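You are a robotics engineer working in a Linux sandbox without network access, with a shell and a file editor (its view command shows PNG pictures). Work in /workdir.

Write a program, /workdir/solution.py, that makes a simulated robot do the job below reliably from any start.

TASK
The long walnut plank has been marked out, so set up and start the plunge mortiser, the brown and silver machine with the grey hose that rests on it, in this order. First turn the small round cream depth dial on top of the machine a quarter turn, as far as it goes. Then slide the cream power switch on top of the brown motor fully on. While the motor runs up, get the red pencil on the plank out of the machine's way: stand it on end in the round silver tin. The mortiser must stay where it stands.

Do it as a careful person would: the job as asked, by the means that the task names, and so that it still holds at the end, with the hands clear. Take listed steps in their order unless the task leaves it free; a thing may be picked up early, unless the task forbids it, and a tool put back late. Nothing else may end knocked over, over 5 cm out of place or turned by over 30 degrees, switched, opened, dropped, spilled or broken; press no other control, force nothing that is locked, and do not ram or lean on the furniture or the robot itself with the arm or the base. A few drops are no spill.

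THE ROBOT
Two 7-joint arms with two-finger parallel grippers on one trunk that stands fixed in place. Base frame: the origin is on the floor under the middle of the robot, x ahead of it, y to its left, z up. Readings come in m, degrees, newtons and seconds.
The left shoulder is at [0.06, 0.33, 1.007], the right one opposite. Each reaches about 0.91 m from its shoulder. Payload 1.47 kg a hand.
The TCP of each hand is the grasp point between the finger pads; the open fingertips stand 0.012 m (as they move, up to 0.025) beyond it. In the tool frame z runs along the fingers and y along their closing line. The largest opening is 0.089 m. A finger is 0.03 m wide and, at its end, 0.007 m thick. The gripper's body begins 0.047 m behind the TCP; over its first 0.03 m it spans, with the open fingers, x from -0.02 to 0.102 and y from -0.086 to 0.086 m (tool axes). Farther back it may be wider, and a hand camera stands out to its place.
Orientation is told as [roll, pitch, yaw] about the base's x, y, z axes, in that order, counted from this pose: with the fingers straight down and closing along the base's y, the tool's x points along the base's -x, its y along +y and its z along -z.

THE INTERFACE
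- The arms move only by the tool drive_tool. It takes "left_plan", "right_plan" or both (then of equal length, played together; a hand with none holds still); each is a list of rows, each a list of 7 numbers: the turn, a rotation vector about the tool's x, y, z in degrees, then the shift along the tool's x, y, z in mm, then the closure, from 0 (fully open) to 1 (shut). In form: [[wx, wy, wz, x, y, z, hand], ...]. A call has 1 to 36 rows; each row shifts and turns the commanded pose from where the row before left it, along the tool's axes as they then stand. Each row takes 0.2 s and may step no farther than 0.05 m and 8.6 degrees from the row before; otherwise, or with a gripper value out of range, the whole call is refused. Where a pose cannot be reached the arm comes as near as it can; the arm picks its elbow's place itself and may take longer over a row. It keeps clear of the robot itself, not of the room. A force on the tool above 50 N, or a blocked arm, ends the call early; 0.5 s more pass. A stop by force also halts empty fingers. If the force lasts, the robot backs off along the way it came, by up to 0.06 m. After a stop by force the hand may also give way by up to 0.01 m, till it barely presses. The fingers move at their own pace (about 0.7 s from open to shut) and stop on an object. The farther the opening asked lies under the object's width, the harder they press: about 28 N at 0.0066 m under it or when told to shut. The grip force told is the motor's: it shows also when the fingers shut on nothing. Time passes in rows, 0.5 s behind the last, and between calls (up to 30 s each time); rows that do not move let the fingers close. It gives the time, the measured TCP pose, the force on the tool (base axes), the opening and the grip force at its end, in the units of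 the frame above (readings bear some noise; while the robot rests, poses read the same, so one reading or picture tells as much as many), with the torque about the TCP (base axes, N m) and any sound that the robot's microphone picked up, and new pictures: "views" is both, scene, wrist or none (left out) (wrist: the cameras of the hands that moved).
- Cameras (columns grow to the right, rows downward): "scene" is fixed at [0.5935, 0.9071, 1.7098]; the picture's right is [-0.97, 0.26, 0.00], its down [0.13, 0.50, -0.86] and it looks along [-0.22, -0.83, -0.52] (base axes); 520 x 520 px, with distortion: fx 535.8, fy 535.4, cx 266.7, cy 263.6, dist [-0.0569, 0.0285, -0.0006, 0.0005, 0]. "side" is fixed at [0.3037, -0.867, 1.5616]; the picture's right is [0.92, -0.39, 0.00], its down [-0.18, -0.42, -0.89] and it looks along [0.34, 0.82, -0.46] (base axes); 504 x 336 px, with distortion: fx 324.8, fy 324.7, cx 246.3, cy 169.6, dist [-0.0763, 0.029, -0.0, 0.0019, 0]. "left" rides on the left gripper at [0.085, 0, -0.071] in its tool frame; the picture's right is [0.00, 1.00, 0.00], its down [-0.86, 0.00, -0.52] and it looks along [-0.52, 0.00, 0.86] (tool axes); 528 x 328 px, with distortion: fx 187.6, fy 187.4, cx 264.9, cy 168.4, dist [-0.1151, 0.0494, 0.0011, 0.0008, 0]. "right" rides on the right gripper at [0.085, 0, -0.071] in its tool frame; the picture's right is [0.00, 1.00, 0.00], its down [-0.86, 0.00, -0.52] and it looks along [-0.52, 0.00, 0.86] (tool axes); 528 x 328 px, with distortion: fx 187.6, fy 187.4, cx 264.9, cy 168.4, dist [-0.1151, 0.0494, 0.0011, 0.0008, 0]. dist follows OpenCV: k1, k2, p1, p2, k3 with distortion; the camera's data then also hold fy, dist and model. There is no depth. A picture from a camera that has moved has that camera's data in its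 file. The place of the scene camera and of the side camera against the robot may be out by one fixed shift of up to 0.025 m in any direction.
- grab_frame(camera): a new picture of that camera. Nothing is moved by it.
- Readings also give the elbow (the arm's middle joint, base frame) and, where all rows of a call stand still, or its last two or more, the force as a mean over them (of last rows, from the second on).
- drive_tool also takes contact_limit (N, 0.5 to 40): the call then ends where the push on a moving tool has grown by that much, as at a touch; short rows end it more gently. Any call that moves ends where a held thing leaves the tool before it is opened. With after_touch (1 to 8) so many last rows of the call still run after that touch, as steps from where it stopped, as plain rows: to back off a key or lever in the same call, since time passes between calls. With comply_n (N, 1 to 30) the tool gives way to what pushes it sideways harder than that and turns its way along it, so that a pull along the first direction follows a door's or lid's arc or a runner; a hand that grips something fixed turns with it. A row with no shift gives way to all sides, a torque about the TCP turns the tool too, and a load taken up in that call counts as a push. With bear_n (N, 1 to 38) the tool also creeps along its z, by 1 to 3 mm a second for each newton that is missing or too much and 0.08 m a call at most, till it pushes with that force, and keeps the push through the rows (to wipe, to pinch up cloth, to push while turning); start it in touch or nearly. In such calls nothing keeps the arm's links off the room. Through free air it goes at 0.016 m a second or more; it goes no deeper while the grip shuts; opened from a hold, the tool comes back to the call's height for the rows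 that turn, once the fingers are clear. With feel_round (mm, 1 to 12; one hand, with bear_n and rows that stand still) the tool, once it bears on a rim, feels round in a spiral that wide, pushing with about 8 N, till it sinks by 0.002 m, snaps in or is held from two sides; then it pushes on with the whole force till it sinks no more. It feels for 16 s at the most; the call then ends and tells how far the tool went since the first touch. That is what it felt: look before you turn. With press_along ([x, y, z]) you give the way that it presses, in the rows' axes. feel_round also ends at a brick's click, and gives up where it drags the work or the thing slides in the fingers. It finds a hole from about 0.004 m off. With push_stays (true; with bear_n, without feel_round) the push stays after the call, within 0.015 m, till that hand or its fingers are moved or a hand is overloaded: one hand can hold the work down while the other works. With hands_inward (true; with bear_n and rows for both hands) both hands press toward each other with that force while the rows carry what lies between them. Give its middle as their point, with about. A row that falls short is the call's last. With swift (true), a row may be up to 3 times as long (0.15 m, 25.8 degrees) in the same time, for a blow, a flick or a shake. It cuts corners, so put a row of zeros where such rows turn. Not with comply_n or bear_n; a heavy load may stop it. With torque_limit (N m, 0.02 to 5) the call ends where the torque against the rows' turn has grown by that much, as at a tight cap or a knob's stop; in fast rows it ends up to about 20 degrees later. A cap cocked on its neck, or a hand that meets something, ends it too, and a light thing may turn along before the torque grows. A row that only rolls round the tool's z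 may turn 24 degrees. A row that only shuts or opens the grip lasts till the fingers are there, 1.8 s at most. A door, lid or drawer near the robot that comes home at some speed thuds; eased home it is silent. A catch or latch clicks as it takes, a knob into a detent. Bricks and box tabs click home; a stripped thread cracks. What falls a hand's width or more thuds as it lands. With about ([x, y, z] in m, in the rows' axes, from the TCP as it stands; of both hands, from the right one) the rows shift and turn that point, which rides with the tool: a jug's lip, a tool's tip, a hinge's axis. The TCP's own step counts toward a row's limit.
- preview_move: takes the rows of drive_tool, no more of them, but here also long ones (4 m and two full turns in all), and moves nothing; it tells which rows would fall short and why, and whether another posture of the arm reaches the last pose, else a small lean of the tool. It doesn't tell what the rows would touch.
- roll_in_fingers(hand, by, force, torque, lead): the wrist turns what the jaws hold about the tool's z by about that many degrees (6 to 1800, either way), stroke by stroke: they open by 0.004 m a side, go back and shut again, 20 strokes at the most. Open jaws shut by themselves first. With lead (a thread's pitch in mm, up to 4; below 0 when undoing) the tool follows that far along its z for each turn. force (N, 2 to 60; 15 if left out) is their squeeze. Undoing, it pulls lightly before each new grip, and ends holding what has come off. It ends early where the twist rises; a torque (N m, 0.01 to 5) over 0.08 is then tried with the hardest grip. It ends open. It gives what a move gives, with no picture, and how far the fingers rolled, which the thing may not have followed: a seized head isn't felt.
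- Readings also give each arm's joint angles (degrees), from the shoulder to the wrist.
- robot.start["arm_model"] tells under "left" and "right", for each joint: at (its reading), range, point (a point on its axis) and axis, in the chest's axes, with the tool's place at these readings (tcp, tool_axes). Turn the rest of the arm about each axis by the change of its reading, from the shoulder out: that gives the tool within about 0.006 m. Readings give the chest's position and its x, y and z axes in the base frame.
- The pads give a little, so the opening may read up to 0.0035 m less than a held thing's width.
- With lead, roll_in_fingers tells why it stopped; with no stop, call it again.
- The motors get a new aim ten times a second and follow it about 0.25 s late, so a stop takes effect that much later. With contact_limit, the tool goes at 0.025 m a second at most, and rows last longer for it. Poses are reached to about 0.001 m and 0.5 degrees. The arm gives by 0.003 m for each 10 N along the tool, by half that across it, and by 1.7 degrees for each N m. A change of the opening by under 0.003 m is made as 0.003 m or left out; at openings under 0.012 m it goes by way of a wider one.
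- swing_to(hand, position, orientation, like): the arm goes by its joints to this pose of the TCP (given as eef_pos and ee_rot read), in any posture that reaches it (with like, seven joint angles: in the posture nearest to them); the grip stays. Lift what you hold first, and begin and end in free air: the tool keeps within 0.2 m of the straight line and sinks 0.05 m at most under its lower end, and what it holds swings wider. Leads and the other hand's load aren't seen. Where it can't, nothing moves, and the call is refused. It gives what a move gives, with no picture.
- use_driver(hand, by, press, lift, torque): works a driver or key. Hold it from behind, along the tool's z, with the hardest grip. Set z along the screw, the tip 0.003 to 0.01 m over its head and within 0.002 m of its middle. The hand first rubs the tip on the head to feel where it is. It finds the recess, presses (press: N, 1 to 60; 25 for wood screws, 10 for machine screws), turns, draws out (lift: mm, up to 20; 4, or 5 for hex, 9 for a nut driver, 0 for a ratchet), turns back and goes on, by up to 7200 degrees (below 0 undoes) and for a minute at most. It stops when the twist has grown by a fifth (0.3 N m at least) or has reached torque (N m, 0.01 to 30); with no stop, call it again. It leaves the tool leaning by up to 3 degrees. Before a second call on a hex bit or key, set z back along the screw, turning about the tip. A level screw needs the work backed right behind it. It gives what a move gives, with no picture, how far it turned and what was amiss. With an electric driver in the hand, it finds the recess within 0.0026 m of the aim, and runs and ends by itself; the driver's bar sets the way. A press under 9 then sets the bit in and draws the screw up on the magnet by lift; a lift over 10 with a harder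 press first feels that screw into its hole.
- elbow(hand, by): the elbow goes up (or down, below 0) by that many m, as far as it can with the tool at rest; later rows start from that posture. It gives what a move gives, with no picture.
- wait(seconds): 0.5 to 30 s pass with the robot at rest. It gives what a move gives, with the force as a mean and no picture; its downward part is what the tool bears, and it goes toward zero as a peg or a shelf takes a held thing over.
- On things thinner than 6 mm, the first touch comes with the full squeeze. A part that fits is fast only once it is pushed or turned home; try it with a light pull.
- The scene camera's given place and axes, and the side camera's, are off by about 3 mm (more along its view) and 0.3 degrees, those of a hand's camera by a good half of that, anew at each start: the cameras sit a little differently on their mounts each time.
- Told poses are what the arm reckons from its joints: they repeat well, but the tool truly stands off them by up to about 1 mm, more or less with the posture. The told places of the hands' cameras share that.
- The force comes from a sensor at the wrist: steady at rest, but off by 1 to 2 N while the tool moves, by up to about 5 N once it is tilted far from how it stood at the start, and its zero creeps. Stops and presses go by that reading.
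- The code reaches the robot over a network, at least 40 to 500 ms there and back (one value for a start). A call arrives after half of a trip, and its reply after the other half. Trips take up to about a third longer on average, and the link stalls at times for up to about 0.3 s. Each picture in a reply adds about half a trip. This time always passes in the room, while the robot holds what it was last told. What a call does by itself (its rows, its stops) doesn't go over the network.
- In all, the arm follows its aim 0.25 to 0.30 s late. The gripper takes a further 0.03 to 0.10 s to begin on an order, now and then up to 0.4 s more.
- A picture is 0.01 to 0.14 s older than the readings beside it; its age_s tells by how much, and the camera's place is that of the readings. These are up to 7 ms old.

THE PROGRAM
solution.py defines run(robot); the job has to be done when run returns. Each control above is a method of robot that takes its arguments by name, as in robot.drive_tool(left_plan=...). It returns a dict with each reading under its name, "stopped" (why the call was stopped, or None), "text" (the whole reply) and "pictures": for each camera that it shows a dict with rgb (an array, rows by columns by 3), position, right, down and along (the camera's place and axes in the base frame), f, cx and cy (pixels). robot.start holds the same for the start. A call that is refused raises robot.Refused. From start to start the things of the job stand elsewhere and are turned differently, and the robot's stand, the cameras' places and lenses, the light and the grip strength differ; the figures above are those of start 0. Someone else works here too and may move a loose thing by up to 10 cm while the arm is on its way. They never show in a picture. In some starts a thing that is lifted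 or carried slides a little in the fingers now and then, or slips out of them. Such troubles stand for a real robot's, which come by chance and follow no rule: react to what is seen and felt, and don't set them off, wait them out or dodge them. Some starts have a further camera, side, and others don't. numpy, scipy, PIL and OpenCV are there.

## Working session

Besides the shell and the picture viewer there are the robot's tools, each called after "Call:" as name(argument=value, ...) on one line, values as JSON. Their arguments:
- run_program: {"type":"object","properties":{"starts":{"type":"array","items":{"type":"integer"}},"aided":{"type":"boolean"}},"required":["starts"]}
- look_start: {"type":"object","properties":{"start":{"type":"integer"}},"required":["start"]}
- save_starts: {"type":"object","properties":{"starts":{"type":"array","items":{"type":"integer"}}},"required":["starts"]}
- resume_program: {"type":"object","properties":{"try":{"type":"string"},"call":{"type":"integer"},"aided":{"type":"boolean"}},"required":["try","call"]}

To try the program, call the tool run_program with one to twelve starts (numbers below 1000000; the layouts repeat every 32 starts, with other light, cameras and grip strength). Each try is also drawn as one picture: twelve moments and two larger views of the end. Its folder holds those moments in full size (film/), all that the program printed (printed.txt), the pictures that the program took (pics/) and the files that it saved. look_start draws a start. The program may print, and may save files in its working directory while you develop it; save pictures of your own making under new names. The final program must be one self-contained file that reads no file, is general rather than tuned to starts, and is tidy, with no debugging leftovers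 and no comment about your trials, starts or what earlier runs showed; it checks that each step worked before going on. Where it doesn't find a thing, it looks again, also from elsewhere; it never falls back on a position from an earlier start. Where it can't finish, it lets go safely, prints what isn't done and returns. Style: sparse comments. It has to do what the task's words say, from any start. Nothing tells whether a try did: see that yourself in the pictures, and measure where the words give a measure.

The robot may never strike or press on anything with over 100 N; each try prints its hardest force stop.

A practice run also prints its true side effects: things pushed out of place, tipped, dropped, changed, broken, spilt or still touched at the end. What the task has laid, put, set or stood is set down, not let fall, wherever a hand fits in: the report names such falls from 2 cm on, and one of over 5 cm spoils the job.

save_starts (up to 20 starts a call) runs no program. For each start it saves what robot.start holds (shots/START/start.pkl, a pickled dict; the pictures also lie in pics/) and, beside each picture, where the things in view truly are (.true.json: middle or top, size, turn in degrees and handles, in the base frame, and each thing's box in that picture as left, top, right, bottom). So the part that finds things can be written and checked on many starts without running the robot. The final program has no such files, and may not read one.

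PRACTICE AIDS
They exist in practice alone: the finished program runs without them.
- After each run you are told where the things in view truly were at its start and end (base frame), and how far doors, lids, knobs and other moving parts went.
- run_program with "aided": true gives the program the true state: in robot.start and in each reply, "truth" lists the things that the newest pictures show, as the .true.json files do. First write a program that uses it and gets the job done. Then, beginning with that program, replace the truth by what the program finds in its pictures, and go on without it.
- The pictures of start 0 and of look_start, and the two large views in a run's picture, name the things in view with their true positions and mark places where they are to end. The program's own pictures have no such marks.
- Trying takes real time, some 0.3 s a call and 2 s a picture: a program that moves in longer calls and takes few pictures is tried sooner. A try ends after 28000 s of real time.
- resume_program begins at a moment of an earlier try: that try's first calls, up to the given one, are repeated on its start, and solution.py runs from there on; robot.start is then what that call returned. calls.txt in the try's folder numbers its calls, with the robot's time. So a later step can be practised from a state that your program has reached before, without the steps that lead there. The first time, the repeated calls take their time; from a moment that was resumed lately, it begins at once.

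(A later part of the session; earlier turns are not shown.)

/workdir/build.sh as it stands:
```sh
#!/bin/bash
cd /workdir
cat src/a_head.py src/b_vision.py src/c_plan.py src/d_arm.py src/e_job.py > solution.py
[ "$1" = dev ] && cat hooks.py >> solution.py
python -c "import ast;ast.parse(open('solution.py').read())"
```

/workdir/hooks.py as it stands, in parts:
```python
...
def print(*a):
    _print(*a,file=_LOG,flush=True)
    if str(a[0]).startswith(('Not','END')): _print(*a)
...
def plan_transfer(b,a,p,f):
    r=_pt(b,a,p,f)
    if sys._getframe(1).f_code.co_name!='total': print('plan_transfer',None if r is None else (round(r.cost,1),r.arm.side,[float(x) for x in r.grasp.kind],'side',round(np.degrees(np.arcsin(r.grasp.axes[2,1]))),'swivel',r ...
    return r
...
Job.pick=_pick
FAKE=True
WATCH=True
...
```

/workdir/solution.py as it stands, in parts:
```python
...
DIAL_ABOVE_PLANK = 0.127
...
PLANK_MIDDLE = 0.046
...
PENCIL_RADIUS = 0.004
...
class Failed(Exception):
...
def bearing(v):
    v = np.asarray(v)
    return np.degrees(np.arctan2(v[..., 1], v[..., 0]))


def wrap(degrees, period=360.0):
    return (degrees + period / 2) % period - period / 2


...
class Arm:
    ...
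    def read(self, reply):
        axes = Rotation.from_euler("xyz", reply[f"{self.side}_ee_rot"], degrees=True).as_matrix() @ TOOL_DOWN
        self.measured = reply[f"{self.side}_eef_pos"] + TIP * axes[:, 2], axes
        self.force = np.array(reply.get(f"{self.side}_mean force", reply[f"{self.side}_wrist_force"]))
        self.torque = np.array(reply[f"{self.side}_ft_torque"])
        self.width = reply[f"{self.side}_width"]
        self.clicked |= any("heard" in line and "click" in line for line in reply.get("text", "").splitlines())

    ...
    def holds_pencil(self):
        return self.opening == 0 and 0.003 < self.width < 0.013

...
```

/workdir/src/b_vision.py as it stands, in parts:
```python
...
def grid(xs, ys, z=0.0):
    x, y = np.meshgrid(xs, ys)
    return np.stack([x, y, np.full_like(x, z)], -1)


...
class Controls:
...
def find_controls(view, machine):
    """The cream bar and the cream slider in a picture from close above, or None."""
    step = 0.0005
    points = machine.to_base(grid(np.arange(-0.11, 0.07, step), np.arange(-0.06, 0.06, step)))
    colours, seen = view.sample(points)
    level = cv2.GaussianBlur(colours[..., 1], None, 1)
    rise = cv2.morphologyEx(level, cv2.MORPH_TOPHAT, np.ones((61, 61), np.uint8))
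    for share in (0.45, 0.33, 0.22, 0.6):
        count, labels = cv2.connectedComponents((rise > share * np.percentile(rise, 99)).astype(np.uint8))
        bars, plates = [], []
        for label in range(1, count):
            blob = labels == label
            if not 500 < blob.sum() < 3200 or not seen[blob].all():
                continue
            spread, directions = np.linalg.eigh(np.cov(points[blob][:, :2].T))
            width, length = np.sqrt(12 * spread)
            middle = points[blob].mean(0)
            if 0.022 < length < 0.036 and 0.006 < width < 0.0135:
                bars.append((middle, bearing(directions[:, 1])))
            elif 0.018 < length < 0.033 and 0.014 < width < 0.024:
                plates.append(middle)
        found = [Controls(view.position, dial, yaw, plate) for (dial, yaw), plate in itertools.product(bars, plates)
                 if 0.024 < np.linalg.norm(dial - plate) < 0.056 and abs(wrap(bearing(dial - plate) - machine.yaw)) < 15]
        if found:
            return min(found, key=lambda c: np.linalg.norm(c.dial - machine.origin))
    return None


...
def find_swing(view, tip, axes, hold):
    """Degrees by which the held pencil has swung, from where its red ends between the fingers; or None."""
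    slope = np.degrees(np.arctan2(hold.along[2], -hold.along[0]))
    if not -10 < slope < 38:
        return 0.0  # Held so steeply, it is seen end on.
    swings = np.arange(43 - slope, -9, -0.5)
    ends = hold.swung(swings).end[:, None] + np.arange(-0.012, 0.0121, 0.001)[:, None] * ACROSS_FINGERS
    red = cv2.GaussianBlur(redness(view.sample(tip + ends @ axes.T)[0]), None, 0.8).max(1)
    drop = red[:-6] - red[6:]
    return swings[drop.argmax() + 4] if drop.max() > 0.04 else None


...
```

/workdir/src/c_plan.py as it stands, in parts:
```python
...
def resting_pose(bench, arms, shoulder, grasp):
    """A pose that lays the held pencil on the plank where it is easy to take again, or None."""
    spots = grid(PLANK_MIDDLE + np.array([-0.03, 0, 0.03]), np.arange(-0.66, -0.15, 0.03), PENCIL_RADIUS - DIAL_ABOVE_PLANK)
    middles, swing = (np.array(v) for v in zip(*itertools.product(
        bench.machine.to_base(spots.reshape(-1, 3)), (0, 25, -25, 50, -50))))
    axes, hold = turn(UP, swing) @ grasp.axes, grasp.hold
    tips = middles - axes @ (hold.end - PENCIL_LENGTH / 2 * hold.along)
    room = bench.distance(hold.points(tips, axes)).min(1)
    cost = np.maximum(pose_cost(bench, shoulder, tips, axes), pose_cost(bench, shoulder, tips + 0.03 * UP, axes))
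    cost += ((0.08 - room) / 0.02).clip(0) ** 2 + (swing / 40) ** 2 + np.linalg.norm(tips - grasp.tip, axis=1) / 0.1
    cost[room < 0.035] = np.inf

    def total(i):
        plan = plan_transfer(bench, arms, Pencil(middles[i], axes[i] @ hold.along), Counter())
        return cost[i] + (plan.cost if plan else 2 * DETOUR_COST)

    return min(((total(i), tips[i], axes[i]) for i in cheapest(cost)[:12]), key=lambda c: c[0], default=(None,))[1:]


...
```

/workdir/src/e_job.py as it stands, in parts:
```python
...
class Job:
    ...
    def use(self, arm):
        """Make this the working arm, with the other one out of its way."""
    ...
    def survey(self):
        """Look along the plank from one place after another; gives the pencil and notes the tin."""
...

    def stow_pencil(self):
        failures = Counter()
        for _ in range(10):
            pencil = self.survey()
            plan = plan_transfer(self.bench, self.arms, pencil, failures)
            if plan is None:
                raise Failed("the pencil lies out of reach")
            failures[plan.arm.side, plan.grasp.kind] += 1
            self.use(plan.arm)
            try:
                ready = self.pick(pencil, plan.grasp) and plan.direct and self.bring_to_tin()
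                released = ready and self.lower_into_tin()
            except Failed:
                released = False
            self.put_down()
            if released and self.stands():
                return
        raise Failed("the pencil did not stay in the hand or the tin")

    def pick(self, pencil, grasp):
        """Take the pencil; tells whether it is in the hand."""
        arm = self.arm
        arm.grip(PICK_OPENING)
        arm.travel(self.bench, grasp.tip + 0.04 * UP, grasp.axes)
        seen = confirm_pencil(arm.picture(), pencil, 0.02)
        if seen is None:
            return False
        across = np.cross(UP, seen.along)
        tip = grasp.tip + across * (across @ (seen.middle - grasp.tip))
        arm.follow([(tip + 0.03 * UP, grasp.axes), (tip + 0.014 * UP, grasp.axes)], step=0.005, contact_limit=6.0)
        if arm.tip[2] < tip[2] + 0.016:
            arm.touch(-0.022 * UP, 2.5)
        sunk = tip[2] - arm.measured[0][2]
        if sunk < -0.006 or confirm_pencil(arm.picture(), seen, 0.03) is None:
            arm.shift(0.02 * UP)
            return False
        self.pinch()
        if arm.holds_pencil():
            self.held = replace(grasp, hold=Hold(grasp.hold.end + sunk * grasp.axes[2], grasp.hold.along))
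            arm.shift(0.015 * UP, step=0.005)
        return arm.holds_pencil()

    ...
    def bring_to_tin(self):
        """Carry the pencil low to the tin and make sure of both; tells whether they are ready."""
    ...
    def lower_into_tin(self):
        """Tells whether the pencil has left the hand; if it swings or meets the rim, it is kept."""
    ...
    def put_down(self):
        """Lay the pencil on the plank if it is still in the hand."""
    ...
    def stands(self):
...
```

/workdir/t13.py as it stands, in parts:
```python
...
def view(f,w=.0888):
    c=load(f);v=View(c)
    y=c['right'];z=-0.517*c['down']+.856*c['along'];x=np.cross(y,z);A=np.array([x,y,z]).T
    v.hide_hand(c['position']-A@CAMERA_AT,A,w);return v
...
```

```bash
cd /workdir && python - <<'E'
p='src/e_job.py';s=open(p).read()
old=s[s.index("    def stow_pencil(self):"):s.index("    def pick(self")]
new='''    def stow_pencil(self):
        failures = Counter()
        for _ in range(20):
            pencil = self.survey()
            plan = plan_transfer(self.bench, self.arms, pencil, failures)
            if plan is None:
                raise Failed("the pencil lies out of reach")
            self.use(plan.arm)
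            try:
                ready = self.pick(pencil, plan.grasp) and plan.direct and self.bring_to_tin()
                released = ready and self.lower_into_tin()
            except Failed:
                released = False
            slipped = self.held and not self.arm.holds_pencil()
            failures[plan.arm.side, plan.grasp.kind] += 0.3 if slipped else 1.0
            self.put_down()
            if released and self.stands():
                return
        raise Failed("the pencil did not stay in the hand or the tin")

'''
s=s.replace(old,new)
open(p,'w').write(s)
p='src/b_vision.py';s=open(p).read()
old='''    """Degrees by which the held pencil has swung, from where its red ends between the fingers; or None."""
    slope = np.degrees(np.arctan2(hold.along[2], -hold.along[0]))
    if not -10 < slope < 38:
        return 0.0  # Held so steeply, it is seen end on.
'''
new='''    """Degrees by which the held pencil has swung, from where its red ends between the fingers; or None."""
    slope = np.degrees(np.arctan2(hold.along[2], -hold.along[0]))
    seen_end_on = not -10 < slope < 38
    if seen_end_on:
        return 0.0
'''
assert old in s
open(p,'w').write(s.replace(old,new))
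E
sed -i 's/^FAKE=True/FAKE=False/' hooks.py
./build.sh && python -m pyflakes solution.py; awk 'length>120{print FILENAME": "FNR": "length}' solution.py; python - <<'E'
import re
s=open('/workdir/solution.py').read()
names=set(re.findall(r'^([A-Z_]+) =',s,re.M))|set(re.findall(r'def (\w+)',s))|set(re.findall(r'class (\w+)',s))|set(re.findall(r'self\.(\w+)',s))
for n in sorted(names):
    if len(re.findall(r'\b'+n+r'\b',s))<2: print('unused',n)
E
wc -l solution.py; tail -5 solution.py
```

```text
solution.py: 250: 121
solution.py: 625: 124
1174 solution.py
        print(f"Not done: {', '.join(name for name, _ in steps)} ({error}).")
    try:
        job.finish()
    except (Failed, robot.Refused) as error:
        print(f"Not done: drawing the hands back ({error}).")
python3.13: No module named pyflakes
```

```bash
cd /workdir && python - <<'E'
p='src/b_vision.py';s=open(p).read()
old='''        found = [Controls(view.position, dial, yaw, plate) for (dial, yaw), plate in itertools.product(bars, plates)
                 if 0.024 < np.linalg.norm(dial - plate) < 0.056 and abs(wrap(bearing(dial - plate) - machine.yaw)) < 15]
'''
new='''        found = [Controls(view.position, dial, yaw, plate) for (dial, yaw), plate in itertools.product(bars, plates)
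                 if 0.024 < np.linalg.norm(dial - plate) < 0.056
                 and abs(wrap(bearing(dial - plate) - machine.yaw)) < 15]
'''
assert old in s
open(p,'w').write(s.replace(old,new))
p='src/c_plan.py';s=open(p).read()
old='''    spots = grid(PLANK_MIDDLE + np.array([-0.03, 0, 0.03]), np.arange(-0.66, -0.15, 0.03), PENCIL_RADIUS - DIAL_ABOVE_PLANK)
'''
new='''    height = PENCIL_RADIUS - DIAL_ABOVE_PLANK
    spots = grid(PLANK_MIDDLE + np.array([-0.03, 0, 0.03]), np.arange(-0.66, -0.15, 0.03), height)
'''
assert old in s
open(p,'w').write(s.replace(old,new))
p='src/e_job.py';s=open(p).read()
open(p,'w').write(s.rstrip('\n')+'\n')
E
./build.sh; awk 'length>120{print FILENAME": "FNR": "length}' solution.py; grep -n -B3 -A2 -- '# -----' solution.py | head -60; grep -n -i -E 'truth|open\(|print\(' solution.py
```

```text
51-    pass
52-
53-
54:# ---------------------------------------------------------------- geometry
55-
56-def unit(v):
--
106-        return (np.asarray(points, float) - self.origin) @ turn(UP, self.yaw)
107-
108-
109:# ---------------------------------------------------------------- pictures
110-
111-def grid(xs, ys, z=0.0):
--
435-    return np.sort(scores, 0)[-2].max()
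436-
437-
438:# ---------------------------------------------------------------- planning
439-
440-# Spheres (x, y, z, radius) round the hand, in tool axes from the TCP; the first four are the fingers.
--
718-    return best[1]
719-
720-
721:# ---------------------------------------------------------------- the arms
722-
723-class Arm:
--
833-        return self.picture()
834-
835-
836:# ---------------------------------------------------------------- the job
837-
838-class Job:
1172:        print(f"Not done: {', '.join(name for name, _ in steps)} ({error}).")
1176:        print(f"Not done: drawing the hands back ({error}).")
```

Call:
run_program(starts=[110,111,112,113,114,115,116,117,118,119,120,122], aided=false)

```text
start 110: the program ran to its end; ended at 196 s after 78 calls; force stops 0; side effects: none; picture: runs/021_start110/film.png
truly, at the start (base frame, m): depth stop dial middle [0.73, 0.185, 1.067], turned to 0.0 degrees (shut 0.0, open 90.0); mortiser power switch middle [0.684, 0.185, 1.065], slid to 0.0 (shut 0.0, open 0.014); pencil middle [0.791, -0.11, 0.953], turned 67.0 degrees; brush pot top [0.829, -0.49, 0.953], turned 14.0 degrees; steel machine stand middle [-0.252, 1.579, 0.925], turned 0.0 degrees
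truly, at the end (base frame, m): depth stop dial middle [0.73, 0.185, 1.067], turned to 90.0 degrees (shut 0.0, open 90.0); mortiser power switch middle [0.698, 0.185, 1.065], slid to 0.014 (shut 0.0, open 0.014); pencil middle [0.835, -0.474, 1.029], turned -119.0 degrees; brush pot top [0.829, -0.49, 0.953], turned 14.0 degrees; steel machine stand middle [-0.252, 1.579, 0.925], turned 0.0 degrees; mortiser grip middle [0.639, 0.185, 1.012], slid to -0.0 (shut 0.0, open 0.044)
truly, parts that move: depth stop dial turns from 0 (shut) to 90 (open) degrees: 0 at the start, 0 to 90 on the way, 90 at the end; mortiser power switch slides from 0 (shut) to 14 (open) mm: 0 at the start, 0 to 14 on the way, 14 at the end; mortiser grip slides from 0 (shut) to 44 (open) mm: -0 at the start, -0 to -0 on the way, -0 at the end; fence lock lever turns from 0 (shut) to 70 (open) degrees: 0 at the start, 0 to 0 on the way, 0 at the end; mortiser fence turns from 0 (shut) to 45 (open) degrees: -0 at the start, -0 to -0 on the way, -0 at the end; small clamp jaw slides from -30 (shut) to 90 (open) mm: -0 at the start, -0 to -0 on the way, -0 at the end

start 111: the program ran to its end; ended at 187 s after 77 calls; force stops 0; side effects: none; picture: runs/021_start111/film.png
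truly, at the start (base frame, m): depth stop dial middle [0.68, 0.135, 1.067], turned to 0.0 degrees (shut 0.0, open 90.0); mortiser power switch middle [0.634, 0.135, 1.065], slid to 0.0 (shut 0.0, open 0.014); pencil middle [0.638, -0.191, 0.953], turned 85.0 degrees; brush pot top [0.757, -0.294, 0.953], turned -116.0 degrees; steel machine stand middle [-0.302, 1.529, 0.925], turned 0.0 degrees; mortiser grip middle [0.589, 0.135, 1.012], slid to -0.0 (shut 0.0, open 0.044)
truly, at the end (base frame, m): depth stop dial middle [0.68, 0.135, 1.067], turned to 90.0 degrees (shut 0.0, open 90.0); mortiser power switch middle [0.648, 0.135, 1.065], slid to 0.014 (shut 0.0, open 0.014); pencil middle [0.774, -0.299, 1.029], turned 154.0 degrees; brush pot top [0.757, -0.294, 0.953], turned -116.0 degrees; steel machine stand middle [-0.302, 1.529, 0.925], turned 0.0 degrees; dust hose middle [0.799, 0.412, 1.496]; mortiser cord middle [0.552, 0.366, 0.902]
truly, parts that move: depth stop dial turns from 0 (shut) to 90 (open) degrees: 0 at the start, 0 to 90 on the way, 90 at the end; mortiser power switch slides from 0 (shut) to 14 (open) mm: 0 at the start, 0 to 14 on the way, 14 at the end; mortiser grip slides from 0 (shut) to 44 (open) mm: -0 at the start, -0 to -0 on the way, -0 at the end; fence lock lever turns from 0 (shut) to 70 (open) degrees: 0 at the start, 0 to 0 on the way, 0 at the end; mortiser fence turns from 0 (shut) to 45 (open) degrees: -0 at the start, -0 to -0 on the way, -0 at the end; small clamp trigger turns from 0 (shut) to 13 (open) degrees: -0 at the start, -0 to -0 on the way, -0 at the end; small clamp jaw slides from -30 (shut) to 90 (open) mm: -0 at the start, -0 to -0 on the way, -0 at the end

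start 112: the program ran to its end; ended at 170 s after 80 calls; force stops 0; side effects: none; picture: runs/021_start112/film.png
truly, at the start (base frame, m): depth stop dial middle [0.612, -0.279, 1.067], turned to 0.0 degrees (shut 0.0, open 90.0); mortiser power switch middle [0.579, -0.247, 1.065], slid to 0.0 (shut 0.0, open 0.014); pencil middle [0.396, -0.575, 0.953], turned -20.0 degrees; brush pot top [0.264, -0.698, 0.953], turned 47.0 degrees; steel machine stand middle [0.902, 1.401, 0.925], turned -45.0 degrees; mortiser grip middle [0.548, -0.215, 1.012], slid to -0.0 (shut 0.0, open 0.044); fence lock lever middle [0.604, -0.364, 1.024], turned to 0.0 degrees (shut 0.0, open 70.0); small bar clamp middle [0.296, -0.43, 0.816], turned -45.0 degrees
truly, at the end (base frame, m): depth stop dial middle [0.612, -0.279, 1.067], turned to 90.0 degrees (shut 0.0, open 90.0); mortiser power switch middle [0.589, -0.256, 1.065], slid to 0.014 (shut 0.0, open 0.014); pencil middle [0.267, -0.715, 1.03], turned -81.0 degrees; brush pot top [0.264, -0.698, 0.953], turned 47.0 degrees; steel machine stand middle [0.902, 1.401, 0.925], turned -45.0 degrees; fence lock lever middle [0.604, -0.364, 1.024], turned to 0.0 degrees (shut 0.0, open 70.0); mortiser grip middle [0.548, -0.215, 1.012], slid to -0.0 (shut 0.0, open 0.044); plunge mortiser middle [0.595, -0.289, 1.02], turned -45.0 degrees; brush tin middle [0.264, -0.698, 0.994], turned 47.0 degrees
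truly, parts that move: depth stop dial turns from 0 (shut) to 90 (open) degrees: 0 at the start, 0 to 90 on the way, 90 at the end; mortiser power switch slides from 0 (shut) to 14 (open) mm: 0 at the start, 0 to 14 on the way, 14 at the end; mortiser grip slides from 0 (shut) to 44 (open) mm: -0 at the start, -0 to -0 on the way, -0 at the end; fence lock lever turns from 0 (shut) to 70 (open) degrees: 0 at the start, 0 to 0 on the way, 0 at the end; mortiser fence turns from 0 (shut) to 45 (open) degrees: -0 at the start, -0 to -0 on the way, -0 at the end; small clamp trigger turns from 0 (shut) to 13 (open) degrees: -0 at the start, -0 to -0 on the way, -0 at the end; small clamp jaw slides from -30 (shut) to 90 (open) mm: -0 at the start, -0 to -0 on the way, -0 at the end; box lid turns from 0 (shut) to 150 (open) degrees: 6.3 at the start, 6.3 to 6.3 on the way, 6.3 at the end

start 113: the program ran to its end; ended at 216 s after 81 calls; force stops 0; side effects: none; picture: runs/021_start113/film.png
truly, at the start (base frame, m): depth stop dial middle [0.753, 0.004, 1.067], turned to 0.0 degrees (shut 0.0, open 90.0); mortiser power switch middle [0.721, 0.036, 1.065], slid to 0.0 (shut 0.0, open 0.014); pencil middle [0.649, -0.219, 0.953], turned 177.0 degrees; brush pot top [0.34, -0.498, 0.953], turned -164.0 degrees; steel machine stand middle [1.044, 1.684, 0.925], turned -45.0 degrees
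truly, at the end (base frame, m): depth stop dial middle [0.753, 0.004, 1.067], turned to 90.0 degrees (shut 0.0, open 90.0); mortiser power switch middle [0.73, 0.026, 1.065], slid to 0.014 (shut 0.0, open 0.014); pencil middle [0.338, -0.515, 1.031], turned -100.0 degrees; brush pot top [0.34, -0.498, 0.953], turned -164.0 degrees; steel machine stand middle [1.044, 1.684, 0.925], turned -45.0 degrees; brush tin middle [0.34, -0.498, 0.994], turned -164.0 degrees
truly, parts that move: depth stop dial turns from 0 (shut) to 90 (open) degrees: 0 at the start, 0 to 90 on the way, 90 at the end; mortiser power switch slides from 0 (shut) to 14 (open) mm: 0 at the start, 0 to 14 on the way, 14 at the end; mortiser grip slides from 0 (shut) to 44 (open) mm: -0 at the start, -0 to -0 on the way, -0 at the end; fence lock lever turns from 0 (shut) to 70 (open) degrees: 0 at the start, 0 to 0 on the way, 0 at the end; mortiser fence turns from 0 (shut) to 45 (open) degrees: -0 at the start, -0 to -0 on the way, -0 at the end; small clamp jaw slides from -30 (shut) to 90 (open) mm: -0 at the start, -0 to -0 on the way, -0 at the end; box lid turns from 0 (shut) to 150 (open) degrees: -0 at the start, -0 to -0 on the way, -0 at the end

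start 114: the program ran to its end; ended at 223 s after 99 calls; force stops 0; side effects: none; picture: runs/021_start114/film.png
truly, at the start (base frame, m): depth stop dial middle [0.68, 0.185, 1.067], turned to 0.0 degrees (shut 0.0, open 90.0); mortiser power switch middle [0.634, 0.185, 1.065], slid to 0.0 (shut 0.0, open 0.014); pencil middle [0.75, 0.001, 0.953], turned -171.0 degrees; brush pot top [0.709, -0.362, 0.953], turned -7.0 degrees; steel machine stand middle [-0.302, 1.579, 0.925], turned 0.0 degrees; mortiser grip middle [0.589, 0.185, 1.012], slid to -0.0 (shut 0.0, open 0.044)
truly, at the end (base frame, m): depth stop dial middle [0.68, 0.185, 1.067], turned to 90.0 degrees (shut 0.0, open 90.0); mortiser power switch middle [0.648, 0.185, 1.065], slid to 0.014 (shut 0.0, open 0.014); pencil middle [0.717, -0.377, 1.031], turned -65.0 degrees; brush pot top [0.709, -0.362, 0.953], turned -7.0 degrees; steel machine stand middle [-0.302, 1.579, 0.925], turned 0.0 degrees; mortiser grip middle [0.589, 0.185, 1.012], slid to -0.0 (shut 0.0, open 0.044); mortiser cord middle [0.552, 0.416, 0.902]; dust hose middle [0.799, 0.462, 1.496]; brush tin middle [0.709, -0.362, 0.994], turned -7.0 degrees
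truly, parts that move: depth stop dial turns from 0 (shut) to 90 (open) degrees: 0 at the start, 0 to 90 on the way, 90 at the end; mortiser power switch slides from 0 (shut) to 14 (open) mm: 0 at the start, 0 to 14 on the way, 14 at the end; mortiser grip slides from 0 (shut) to 44 (open) mm: -0 at the start, -0 to -0 on the way, -0 at the end; fence lock lever turns from 0 (shut) to 70 (open) degrees: 0 at the start, 0 to 0 on the way, 0 at the end; mortiser fence turns from 0 (shut) to 45 (open) degrees: -0 at the start, -0 to -0 on the way, -0 at the end; small clamp jaw slides from -30 (shut) to 90 (open) mm: -0 at the start, -0 to -0 on the way, -0 at the end; small clamp trigger turns from 0 (shut) to 13 (open) degrees: -0 at the start, -0 to -0 on the way, -0 at the end; small clamp release slides from 0 (shut) to 4 (open) mm: -0 at the start, -0 to -0 on the way, -0 at the end

start 115: the program ran to its end; ended at 182 s after 81 calls; force stops 0; side effects: none; picture: runs/021_start115/film.png
truly, at the start (base frame, m): depth stop dial middle [0.63, 0.185, 1.067], turned to 0.0 degrees (shut 0.0, open 90.0); mortiser power switch middle [0.584, 0.185, 1.065], slid to 0.0 (shut 0.0, open 0.014); pencil middle [0.654, -0.192, 0.953], turned -148.0 degrees; brush pot top [0.698, -0.313, 0.953], turned -34.0 degrees; steel machine stand middle [-0.352, 1.579, 0.925], turned 0.0 degrees; mortiser grip middle [0.539, 0.185, 1.012], slid to -0.0 (shut 0.0, open 0.044)
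truly, at the end (base frame, m): depth stop dial middle [0.63, 0.185, 1.067], turned to 90.0 degrees (shut 0.0, open 90.0); mortiser power switch middle [0.598, 0.185, 1.065], slid to 0.014 (shut 0.0, open 0.014); pencil middle [0.713, -0.322, 1.03], turned -29.0 degrees; brush pot top [0.698, -0.313, 0.953], turned -34.0 degrees; steel machine stand middle [-0.352, 1.579, 0.925], turned 0.0 degrees; dust hose middle [0.749, 0.46, 1.495]; mortiser grip middle [0.539, 0.185, 1.012], slid to -0.0 (shut 0.0, open 0.044); mortiser cord middle [0.502, 0.416, 0.902]; mortiser plug middle [0.77, 0.498, 1.56], turned 0.0 degrees
truly, parts that move: depth stop dial turns from 0 (shut) to 90 (open) degrees: 0 at the start, 0 to 90 on the way, 90 at the end; mortiser power switch slides from 0 (shut) to 14 (open) mm: 0 at the start, 0 to 14 on the way, 14 at the end; mortiser grip slides from 0 (shut) to 44 (open) mm: -0 at the start, -0 to -0 on the way, -0 at the end; fence lock lever turns from 0 (shut) to 70 (open) degrees: 0 at the start, 0 to 0 on the way, 0 at the end; mortiser fence turns from 0 (shut) to 45 (open) degrees: -0 at the start, -0 to -0 on the way, -0 at the end; small clamp jaw slides from -30 (shut) to 90 (open) mm: -0 at the start, -0 to -0 on the way, -0 at the end; small clamp release slides from 0 (shut) to 4 (open) mm: -0 at the start, -0 to -0 on the way, -0 at the end; small clamp trigger turns from 0 (shut) to 13 (open) degrees: -0 at the start, -0 to -0 on the way, -0 at the end

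start 116: the program ran to its end; ended at 172 s after 79 calls; force stops 0; side effects: none; picture: runs/021_start116/film.png
truly, at the start (base frame, m): depth stop dial middle [0.73, 0.235, 1.067], turned to 0.0 degrees (shut 0.0, open 90.0); mortiser power switch middle [0.684, 0.235, 1.065], slid to 0.0 (shut 0.0, open 0.014); pencil middle [0.778, -0.081, 0.953], turned -149.0 degrees; brush pot top [0.813, -0.207, 0.953], turned 121.0 degrees; steel machine stand middle [-0.252, 1.629, 0.925], turned 0.0 degrees
truly, at the end (base frame, m): depth stop dial middle [0.73, 0.235, 1.067], turned to 89.9 degrees (shut 0.0, open 90.0); mortiser power switch middle [0.698, 0.235, 1.065], slid to 0.014 (shut 0.0, open 0.014); pencil middle [0.83, -0.202, 1.03], turned 19.0 degrees; brush pot top [0.813, -0.207, 0.953], turned 121.0 degrees; steel machine stand middle [-0.252, 1.629, 0.925], turned 0.0 degrees; mortiser grip middle [0.639, 0.235, 1.012], slid to -0.0 (shut 0.0, open 0.044)
truly, parts that move: depth stop dial turns from 0 (shut) to 90 (open) degrees: 0 at the start, 0 to 90 on the way, 89.9 at the end; mortiser power switch slides from 0 (shut) to 14 (open) mm: 0 at the start, 0 to 14 on the way, 14 at the end; mortiser grip slides from 0 (shut) to 44 (open) mm: -0 at the start, -0 to -0 on the way, -0 at the end; fence lock lever turns from 0 (shut) to 70 (open) degrees: 0 at the start, 0 to 0 on the way, 0 at the end; mortiser fence turns from 0 (shut) to 45 (open) degrees: -0 at the start, -0 to -0 on the way, -0 at the end; small clamp trigger turns from 0 (shut) to 13 (open) degrees: -0 at the start, -0 to -0 on the way, -0 at the end; small clamp jaw slides from -30 (shut) to 90 (open) mm: -0 at the start, -0 to -0 on the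 way, -0 at the end

start 117: the program ran to its end; ended at 205 s after 81 calls; force stops 0; side effects: none; picture: runs/021_start117/film.png
truly, at the start (base frame, m): depth stop dial middle [0.68, 0.185, 1.067], turned to 0.0 degrees (shut 0.0, open 90.0); mortiser power switch middle [0.634, 0.185, 1.065], slid to 0.0 (shut 0.0, open 0.014); pencil middle [0.733, -0.168, 0.953], turned 165.0 degrees; brush pot top [0.743, -0.303, 0.953], turned -68.0 degrees; steel machine stand middle [-0.302, 1.579, 0.925], turned 0.0 degrees; mortiser grip middle [0.589, 0.185, 1.012], slid to -0.0 (shut 0.0, open 0.044)
truly, at the end (base frame, m): depth stop dial middle [0.68, 0.185, 1.067], turned to 90.0 degrees (shut 0.0, open 90.0); mortiser power switch middle [0.648, 0.185, 1.065], slid to 0.014 (shut 0.0, open 0.014); pencil middle [0.76, -0.308, 1.03], turned -18.0 degrees; brush pot top [0.743, -0.303, 0.953], turned -68.0 degrees; steel machine stand middle [-0.302, 1.579, 0.925], turned 0.0 degrees; mortiser grip middle [0.589, 0.185, 1.012], slid to -0.0 (shut 0.0, open 0.044); mortiser cord middle [0.552, 0.416, 0.902]; dust hose middle [0.799, 0.462, 1.496]
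truly, parts that move: depth stop dial turns from 0 (shut) to 90 (open) degrees: 0 at the start, 0 to 90 on the way, 90 at the end; mortiser power switch slides from 0 (shut) to 14 (open) mm: 0 at the start, 0 to 14 on the way, 14 at the end; mortiser grip slides from 0 (shut) to 44 (open) mm: -0 at the start, -0 to -0 on the way, -0 at the end; fence lock lever turns from 0 (shut) to 70 (open) degrees: 0 at the start, 0 to 0 on the way, 0 at the end; mortiser fence turns from 0 (shut) to 45 (open) degrees: -0 at the start, -0 to -0 on the way, -0 at the end; small clamp trigger turns from 0 (shut) to 13 (open) degrees: -0 at the start, -0 to -0 on the way, -0 at the end; small clamp jaw slides from -30 (shut) to 90 (open) mm: -0 at the start, -0 to -0 on the way, -0 at the end; small clamp release slides from 0 (shut) to 4 (open) mm: -0 at the start, -0 to -0 on the way, -0 at the end

start 118: the program ran to its end; ended at 173 s after 78 calls; force stops 0; side effects: none; picture: runs/021_start118/film.png
truly, at the start (base frame, m): depth stop dial middle [0.576, -0.314, 1.067], turned to 0.0 degrees (shut 0.0, open 90.0); mortiser power switch middle [0.544, -0.282, 1.065], slid to 0.0 (shut 0.0, open 0.014); pencil middle [0.418, -0.512, 0.953], turned -61.0 degrees; brush pot top [0.298, -0.64, 0.953], turned 158.0 degrees; steel machine stand middle [0.867, 1.366, 0.925], turned -45.0 degrees; mortiser grip middle [0.512, -0.25, 1.012], slid to -0.0 (shut 0.0, open 0.044); fence lock lever middle [0.568, -0.399, 1.024], turned to 0.0 degrees (shut 0.0, open 70.0); plunge mortiser middle [0.56, -0.325, 1.02], turned -45.0 degrees
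truly, at the end (base frame, m): depth stop dial middle [0.576, -0.314, 1.067], turned to 90.0 degrees (shut 0.0, open 90.0); mortiser power switch middle [0.554, -0.292, 1.065], slid to 0.014 (shut 0.0, open 0.014); pencil middle [0.3, -0.64, 1.04], turned 87.0 degrees; brush pot top [0.298, -0.64, 0.953], turned 158.0 degrees; steel machine stand middle [0.867, 1.366, 0.925], turned -45.0 degrees; fence lock lever middle [0.568, -0.399, 1.024], turned to 0.0 degrees (shut 0.0, open 70.0); mortiser grip middle [0.512, -0.25, 1.012], slid to -0.0 (shut 0.0, open 0.044); plunge mortiser middle [0.56, -0.325, 1.02], turned -45.0 degrees; brush tin middle [0.298, -0.64, 0.994], turned 158.0 degrees; mortiser fence middle [0.708, -0.45, 1.021], turned to -0.0 degrees (shut 0.0, open 45.0)
truly, parts that move: depth stop dial turns from 0 (shut) to 90 (open) degrees: 0 at the start, 0 to 90 on the way, 90 at the end; mortiser power switch slides from 0 (shut) to 14 (open) mm: 0 at the start, 0 to 14 on the way, 14 at the end; mortiser grip slides from 0 (shut) to 44 (open) mm: -0 at the start, -0 to -0 on the way, -0 at the end; fence lock lever turns from 0 (shut) to 70 (open) degrees: 0 at the start, 0 to 0 on the way, 0 at the end; mortiser fence turns from 0 (shut) to 45 (open) degrees: -0 at the start, -0 to -0 on the way, -0 at the end; small clamp trigger turns from 0 (shut) to 13 (open) degrees: -0 at the start, -0 to -0 on the way, -0 at the end; small clamp jaw slides from -30 (shut) to 90 (open) mm: -0 at the start, -0 to -0 on the way, -0 at the end; box lid turns from 0 (shut) to 150 (open) degrees: 6.3 at the start, 6.3 to 6.3 on the way, 6.3 at the end

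start 119: the program ran to its end; ended at 184 s after 81 calls; force stops 0; side effects: none; picture: runs/021_start119/film.png
truly, at the start (base frame, m): depth stop dial middle [0.68, 0.135, 1.067], turned to 0.0 degrees (shut 0.0, open 90.0); mortiser power switch middle [0.634, 0.135, 1.065], slid to 0.0 (shut 0.0, open 0.014); pencil middle [0.7, -0.012, 0.953], turned 170.0 degrees; brush pot top [0.738, -0.154, 0.953], turned 108.0 degrees; steel machine stand middle [-0.302, 1.529, 0.925], turned 0.0 degrees; mortiser grip middle [0.589, 0.135, 1.012], slid to -0.0 (shut 0.0, open 0.044)
truly, at the end (base frame, m): depth stop dial middle [0.68, 0.135, 1.067], turned to 90.0 degrees (shut 0.0, open 90.0); mortiser power switch middle [0.648, 0.135, 1.065], slid to 0.014 (shut 0.0, open 0.014); pencil middle [0.747, -0.139, 1.03], turned 56.0 degrees; brush pot top [0.738, -0.154, 0.953], turned 108.0 degrees; steel machine stand middle [-0.302, 1.529, 0.925], turned 0.0 degrees; dust hose middle [0.799, 0.412, 1.496]; mortiser cord middle [0.552, 0.366, 0.902]
truly, parts that move: depth stop dial turns from 0 (shut) to 90 (open) degrees: 0 at the start, 0 to 90 on the way, 90 at the end; mortiser power switch slides from 0 (shut) to 14 (open) mm: 0 at the start, 0 to 14 on the way, 14 at the end; mortiser grip slides from 0 (shut) to 44 (open) mm: -0 at the start, -0 to -0 on the way, -0 at the end; fence lock lever turns from 0 (shut) to 70 (open) degrees: 0 at the start, 0 to 0 on the way, 0 at the end; mortiser fence turns from 0 (shut) to 45 (open) degrees: -0 at the start, -0 to -0 on the way, -0 at the end; small clamp jaw slides from -30 (shut) to 90 (open) mm: -0 at the start, -0 to -0 on the way, -0 at the end; small clamp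 trigger turns from 0 (shut) to 13 (open) degrees: -0 at the start, -0 to -0 on the way, -0 at the end

start 120: the program ran to its end; ended at 243 s after 112 calls; force stops 0; side effects: none; picture: runs/021_start120/film.png
truly, at the start (base frame, m): depth stop dial middle [0.68, 0.135, 1.067], turned to 0.0 degrees (shut 0.0, open 90.0); mortiser power switch middle [0.634, 0.135, 1.065], slid to 0.0 (shut 0.0, open 0.014); pencil middle [0.739, -0.303, 0.953], turned 92.0 degrees; brush pot top [0.677, -0.531, 0.953], turned 142.0 degrees; steel machine stand middle [-0.302, 1.529, 0.925], turned 0.0 degrees
truly, at the end (base frame, m): depth stop dial middle [0.68, 0.135, 1.067], turned to 90.0 degrees (shut 0.0, open 90.0); mortiser power switch middle [0.648, 0.135, 1.065], slid to 0.014 (shut 0.0, open 0.014); pencil middle [0.694, -0.536, 1.03], turned -28.0 degrees; brush pot top [0.677, -0.531, 0.953], turned 142.0 degrees; steel machine stand middle [-0.302, 1.529, 0.925], turned 0.0 degrees; dust hose middle [0.799, 0.412, 1.496]; brush tin middle [0.677, -0.531, 0.994], turned 142.0 degrees; mortiser cord middle [0.552, 0.366, 0.902]
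truly, parts that move: depth stop dial turns from 0 (shut) to 90 (open) degrees: 0 at the start, 0 to 90 on the way, 90 at the end; mortiser power switch slides from 0 (shut) to 14 (open) mm: 0 at the start, 0 to 14 on the way, 14 at the end; mortiser grip slides from 0 (shut) to 44 (open) mm: -0 at the start, -0 to -0 on the way, -0 at the end; fence lock lever turns from 0 (shut) to 70 (open) degrees: 0 at the start, 0 to 0 on the way, 0 at the end; mortiser fence turns from 0 (shut) to 45 (open) degrees: -0 at the start, -0 to -0 on the way, -0 at the end; small clamp jaw slides from -30 (shut) to 90 (open) mm: -0 at the start, -0 to -0 on the way, -0 at the end

start 122: the program ran to its end; ended at 209 s after 90 calls; force stops 0; side effects: none; picture: runs/021_start122/film.png
truly, at the start (base frame, m): depth stop dial middle [0.68, 0.185, 1.067], turned to 0.0 degrees (shut 0.0, open 90.0); mortiser power switch middle [0.634, 0.185, 1.065], slid to 0.0 (shut 0.0, open 0.014); pencil middle [0.759, -0.293, 0.953], turned 71.0 degrees; brush pot top [0.696, -0.525, 0.953], turned 75.0 degrees; steel machine stand middle [-0.302, 1.579, 0.925], turned 0.0 degrees; mortiser grip middle [0.589, 0.185, 1.012], slid to -0.0 (shut 0.0, open 0.044)
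truly, at the end (base frame, m): depth stop dial middle [0.68, 0.185, 1.067], turned to 90.0 degrees (shut 0.0, open 90.0); mortiser power switch middle [0.648, 0.185, 1.065], slid to 0.014 (shut 0.0, open 0.014); pencil middle [0.712, -0.523, 1.03], turned -168.0 degrees; brush pot top [0.696, -0.525, 0.953], turned 75.0 degrees; steel machine stand middle [-0.302, 1.579, 0.925], turned 0.0 degrees; mortiser grip middle [0.589, 0.185, 1.012], slid to -0.0 (shut 0.0, open 0.044); mortiser cord middle [0.552, 0.416, 0.902]; dust hose middle [0.799, 0.462, 1.496]; brush tin middle [0.696, -0.525, 0.994], turned 75.0 degrees
truly, parts that move: depth stop dial turns from 0 (shut) to 90 (open) degrees: 0 at the start, 0 to 90 on the way, 90 at the end; mortiser power switch slides from 0 (shut) to 14 (open) mm: 0 at the start, 0 to 14 on the way, 14 at the end; mortiser grip slides from 0 (shut) to 44 (open) mm: -0 at the start, -0 to -0 on the way, -0 at the end; fence lock lever turns from 0 (shut) to 70 (open) degrees: 0 at the start, 0 to 0 on the way, 0 at the end; mortiser fence turns from 0 (shut) to 45 (open) degrees: -0 at the start, -0 to -0 on the way, -0 at the end; small clamp jaw slides from -30 (shut) to 90 (open) mm: -0 at the start, -0 to -0 on the way, -0 at the end
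```

View /workdir/runs/021_start118/film.png

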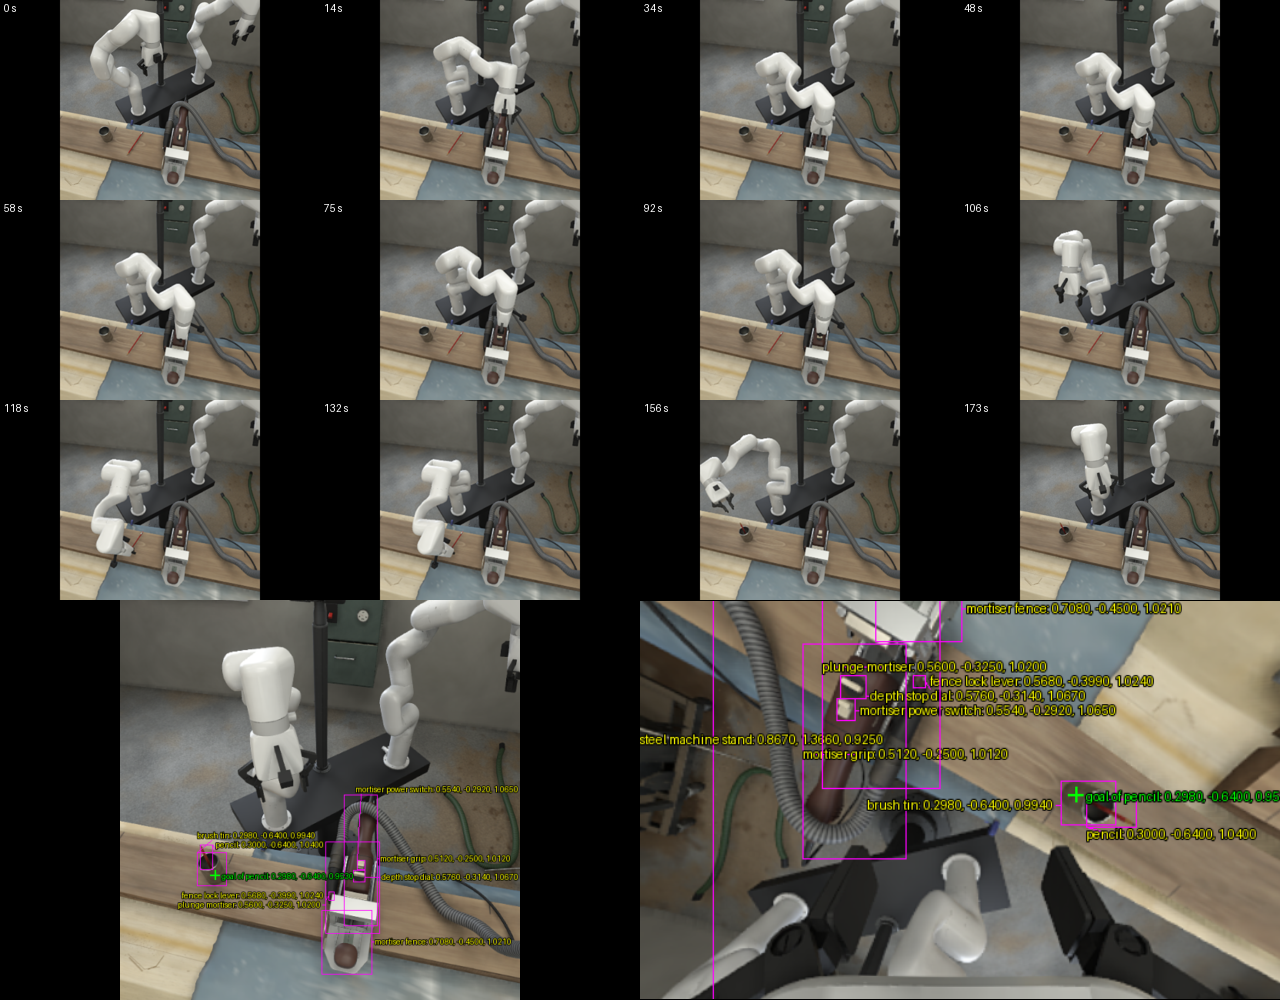

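```bash
cd /workdir && cp solution.py solution_v1_clean.py; for d in runs/021_start*; do echo "$d: $(cat $d/printed.txt | head -3)"; done; ls runs/021_start118 runs/021_start118/film
```

```text
runs/021_start110: 
runs/021_start111: 
runs/021_start112: 
runs/021_start113: 
runs/021_start114: 
runs/021_start115: 
runs/021_start116: 
runs/021_start117: 
runs/021_start118: 
runs/021_start119: 
runs/021_start120: 
runs/021_start122: 
runs/021_start118:
calls.txt
film
film.png
pics
printed.txt
solution.py

runs/021_start118/film:
00_0s.png
01_14s.png
02_34s.png
03_48s.png
04_58s.png
05_75s.png
06_92s.png
07_106s.png
08_118s.png
09_132s.png
10_156s.png
11_173s.png
```

```bash
cd /workdir && head -5 runs/021_start120/calls.txt | cut -c1-200; for s in 114 120 122; do echo "== $s"; tail -n +45 runs/021_start$s/calls.txt | cut -c1-110 | awk '{printf "%s | ", $0} END{print ""}' | cut -c1-3500; done; grep -l -i -E 'left the|slip' runs/021_*/calls.txt
```

```text
1 4.1 s swing_to
2 7.5 s swing_to
3 12.8 s drive_tool
4 12.8 s grab_frame
5 17.5 s drive_tool
== 114
45 97.5 s grab_frame | 46 102.8 s drive_tool | 47 107.9 s drive_tool | 48 108.0 s grab_frame | 49 111.8 s drive_tool | 50 112.0 s grab_frame | 51 114.2 s drive_tool | 52 122.0 s drive_tool | 53 123.3 s drive_tool | 54 123.4 s grab_frame | 55 126.0 s drive_tool | 56 128.3 s drive_tool | 57 128.4 s grab_frame | 58 129.7 s drive_tool | 59 131.0 s drive_tool | 60 132.2 s drive_tool | 61 133.5 s drive_tool | 62 134.6 s drive_tool | 63 136.2 s drive_tool | 64 138.5 s drive_tool | 65 140.2 s drive_tool | 66 141.6 s drive_tool | 67 149.1 s drive_tool | 68 150.8 s drive_tool | 69 150.9 s grab_frame | 70 154.3 s drive_tool | 71 154.4 s grab_frame | 72 156.6 s drive_tool | 73 164.5 s drive_tool | 74 165.4 s drive_tool | 75 165.5 s grab_frame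 | 76 168.0 s drive_tool | 77 170.5 s drive_tool | 78 170.6 s grab_frame | 79 172.1 s drive_tool | 80 173.2 s drive_tool | 81 174.8 s drive_tool | 82 180.4 s drive_tool | 83 181.5 s drive_tool | 84 183.2 s drive_tool | 85 191.2 s drive_tool | 86 193.5 s drive_tool | 87 193.6 s grab_frame | 88 196.9 s drive_tool | 89 197.1 s grab_frame | 90 201.4 s drive_tool | 91 204.6 s drive_tool | 92 205.9 s drive_tool | 93 209.4 s drive_tool | 94 212.8 s drive_tool | 95 214.5 s drive_tool | 96 214.6 s grab_frame | 97 218.5 s drive_tool | 98 218.6 s grab_frame | 99 223.2 s drive_tool | 
== 120
45 93.6 s drive_tool | 46 98.8 s drive_tool | 47 100.4 s drive_tool | 48 100.5 s grab_frame | 49 106.2 s drive_tool | 50 110.8 s drive_tool | 51 110.9 s grab_frame | 52 113.9 s drive_tool | 53 114.0 s grab_frame | 54 116.1 s drive_tool | 55 121.7 s drive_tool | 56 121.8 s grab_frame | 57 124.5 s drive_tool | 58 127.2 s drive_tool | 59 127.3 s grab_frame | 60 128.6 s drive_tool | 61 134.4 s drive_tool | 62 135.8 s drive_tool | 63 135.9 s grab_frame | 64 139.3 s drive_tool | 65 139.4 s grab_frame | 66 141.5 s drive_tool | 67 147.5 s drive_tool | 68 147.6 s grab_frame | 69 150.2 s drive_tool | 70 152.8 s drive_tool | 71 152.9 s grab_frame | 72 153.9 s drive_tool | 73 155.2 s drive_tool | 74 156.4 s drive_tool | 75 157.4 s drive_tool | 76 158.4 s drive_tool | 77 160.0 s drive_tool | 78 163.5 s drive_tool | 79 166.1 s drive_tool | 80 167.3 s drive_tool | 81 168.8 s drive_tool | 82 175.0 s drive_tool | 83 176.6 s drive_tool | 84 176.7 s grab_frame | 85 180.1 s drive_tool | 86 180.2 s grab_frame | 87 182.3 s drive_tool | 88 188.3 s drive_tool | 89 188.4 s grab_frame | 90 191.1 s drive_tool | 91 193.7 s drive_tool | 92 193.8 s grab_frame | 93 195.1 s drive_tool | 94 196.6 s drive_tool | 95 197.6 s drive_tool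 | 96 203.2 s drive_tool | 97 204.2 s drive_tool | 98 205.9 s drive_tool | 99 212.3 s drive_tool | 100 212.4 s grab_frame | 101 217.1 s drive_tool | 102 217.2 s grab_frame | 103 221.4 s drive_tool | 104 224.4 s drive_tool | 105 225.6 s drive_tool | 106 229.0 s drive_tool | 107 232.8 s drive_tool | 108 234.2 s drive_tool | 109 234.3 s grab_frame | 110 238.2 s drive_tool | 111 238.3 s grab_frame | 112 243.4 s drive_tool | 
== 122
45 99.9 s drive_tool | 46 101.6 s drive_tool | 47 101.8 s grab_frame | 48 107.2 s drive_tool | 49 112.3 s drive_tool | 50 112.5 s grab_frame | 51 115.8 s drive_tool | 52 116.0 s grab_frame | 53 118.4 s drive_tool | 54 124.4 s drive_tool | 55 124.5 s grab_frame | 56 127.7 s drive_tool | 57 130.4 s drive_tool | 58 130.5 s grab_frame | 59 131.9 s drive_tool | 60 138.1 s drive_tool | 61 139.8 s drive_tool | 62 139.9 s grab_frame | 63 142.9 s drive_tool | 64 143.0 s grab_frame | 65 145.3 s drive_tool | 66 151.2 s drive_tool | 67 151.4 s grab_frame | 68 154.2 s drive_tool | 69 156.8 s drive_tool | 70 157.0 s grab_frame | 71 158.4 s drive_tool | 72 159.7 s drive_tool | 73 161.5 s drive_tool | 74 167.2 s drive_tool | 75 168.3 s drive_tool | 76 170.0 s drive_tool | 77 175.6 s drive_tool | 78 175.7 s grab_frame | 79 181.2 s drive_tool | 80 181.3 s grab_frame | 81 185.7 s drive_tool | 82 189.2 s drive_tool | 83 190.5 s drive_tool | 84 194.0 s drive_tool | 85 197.1 s drive_tool | 86 198.6 s drive_tool | 87 198.8 s grab_frame | 88 203.0 s drive_tool | 89 203.2 s grab_frame | 90 208.4 s drive_tool | 
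```

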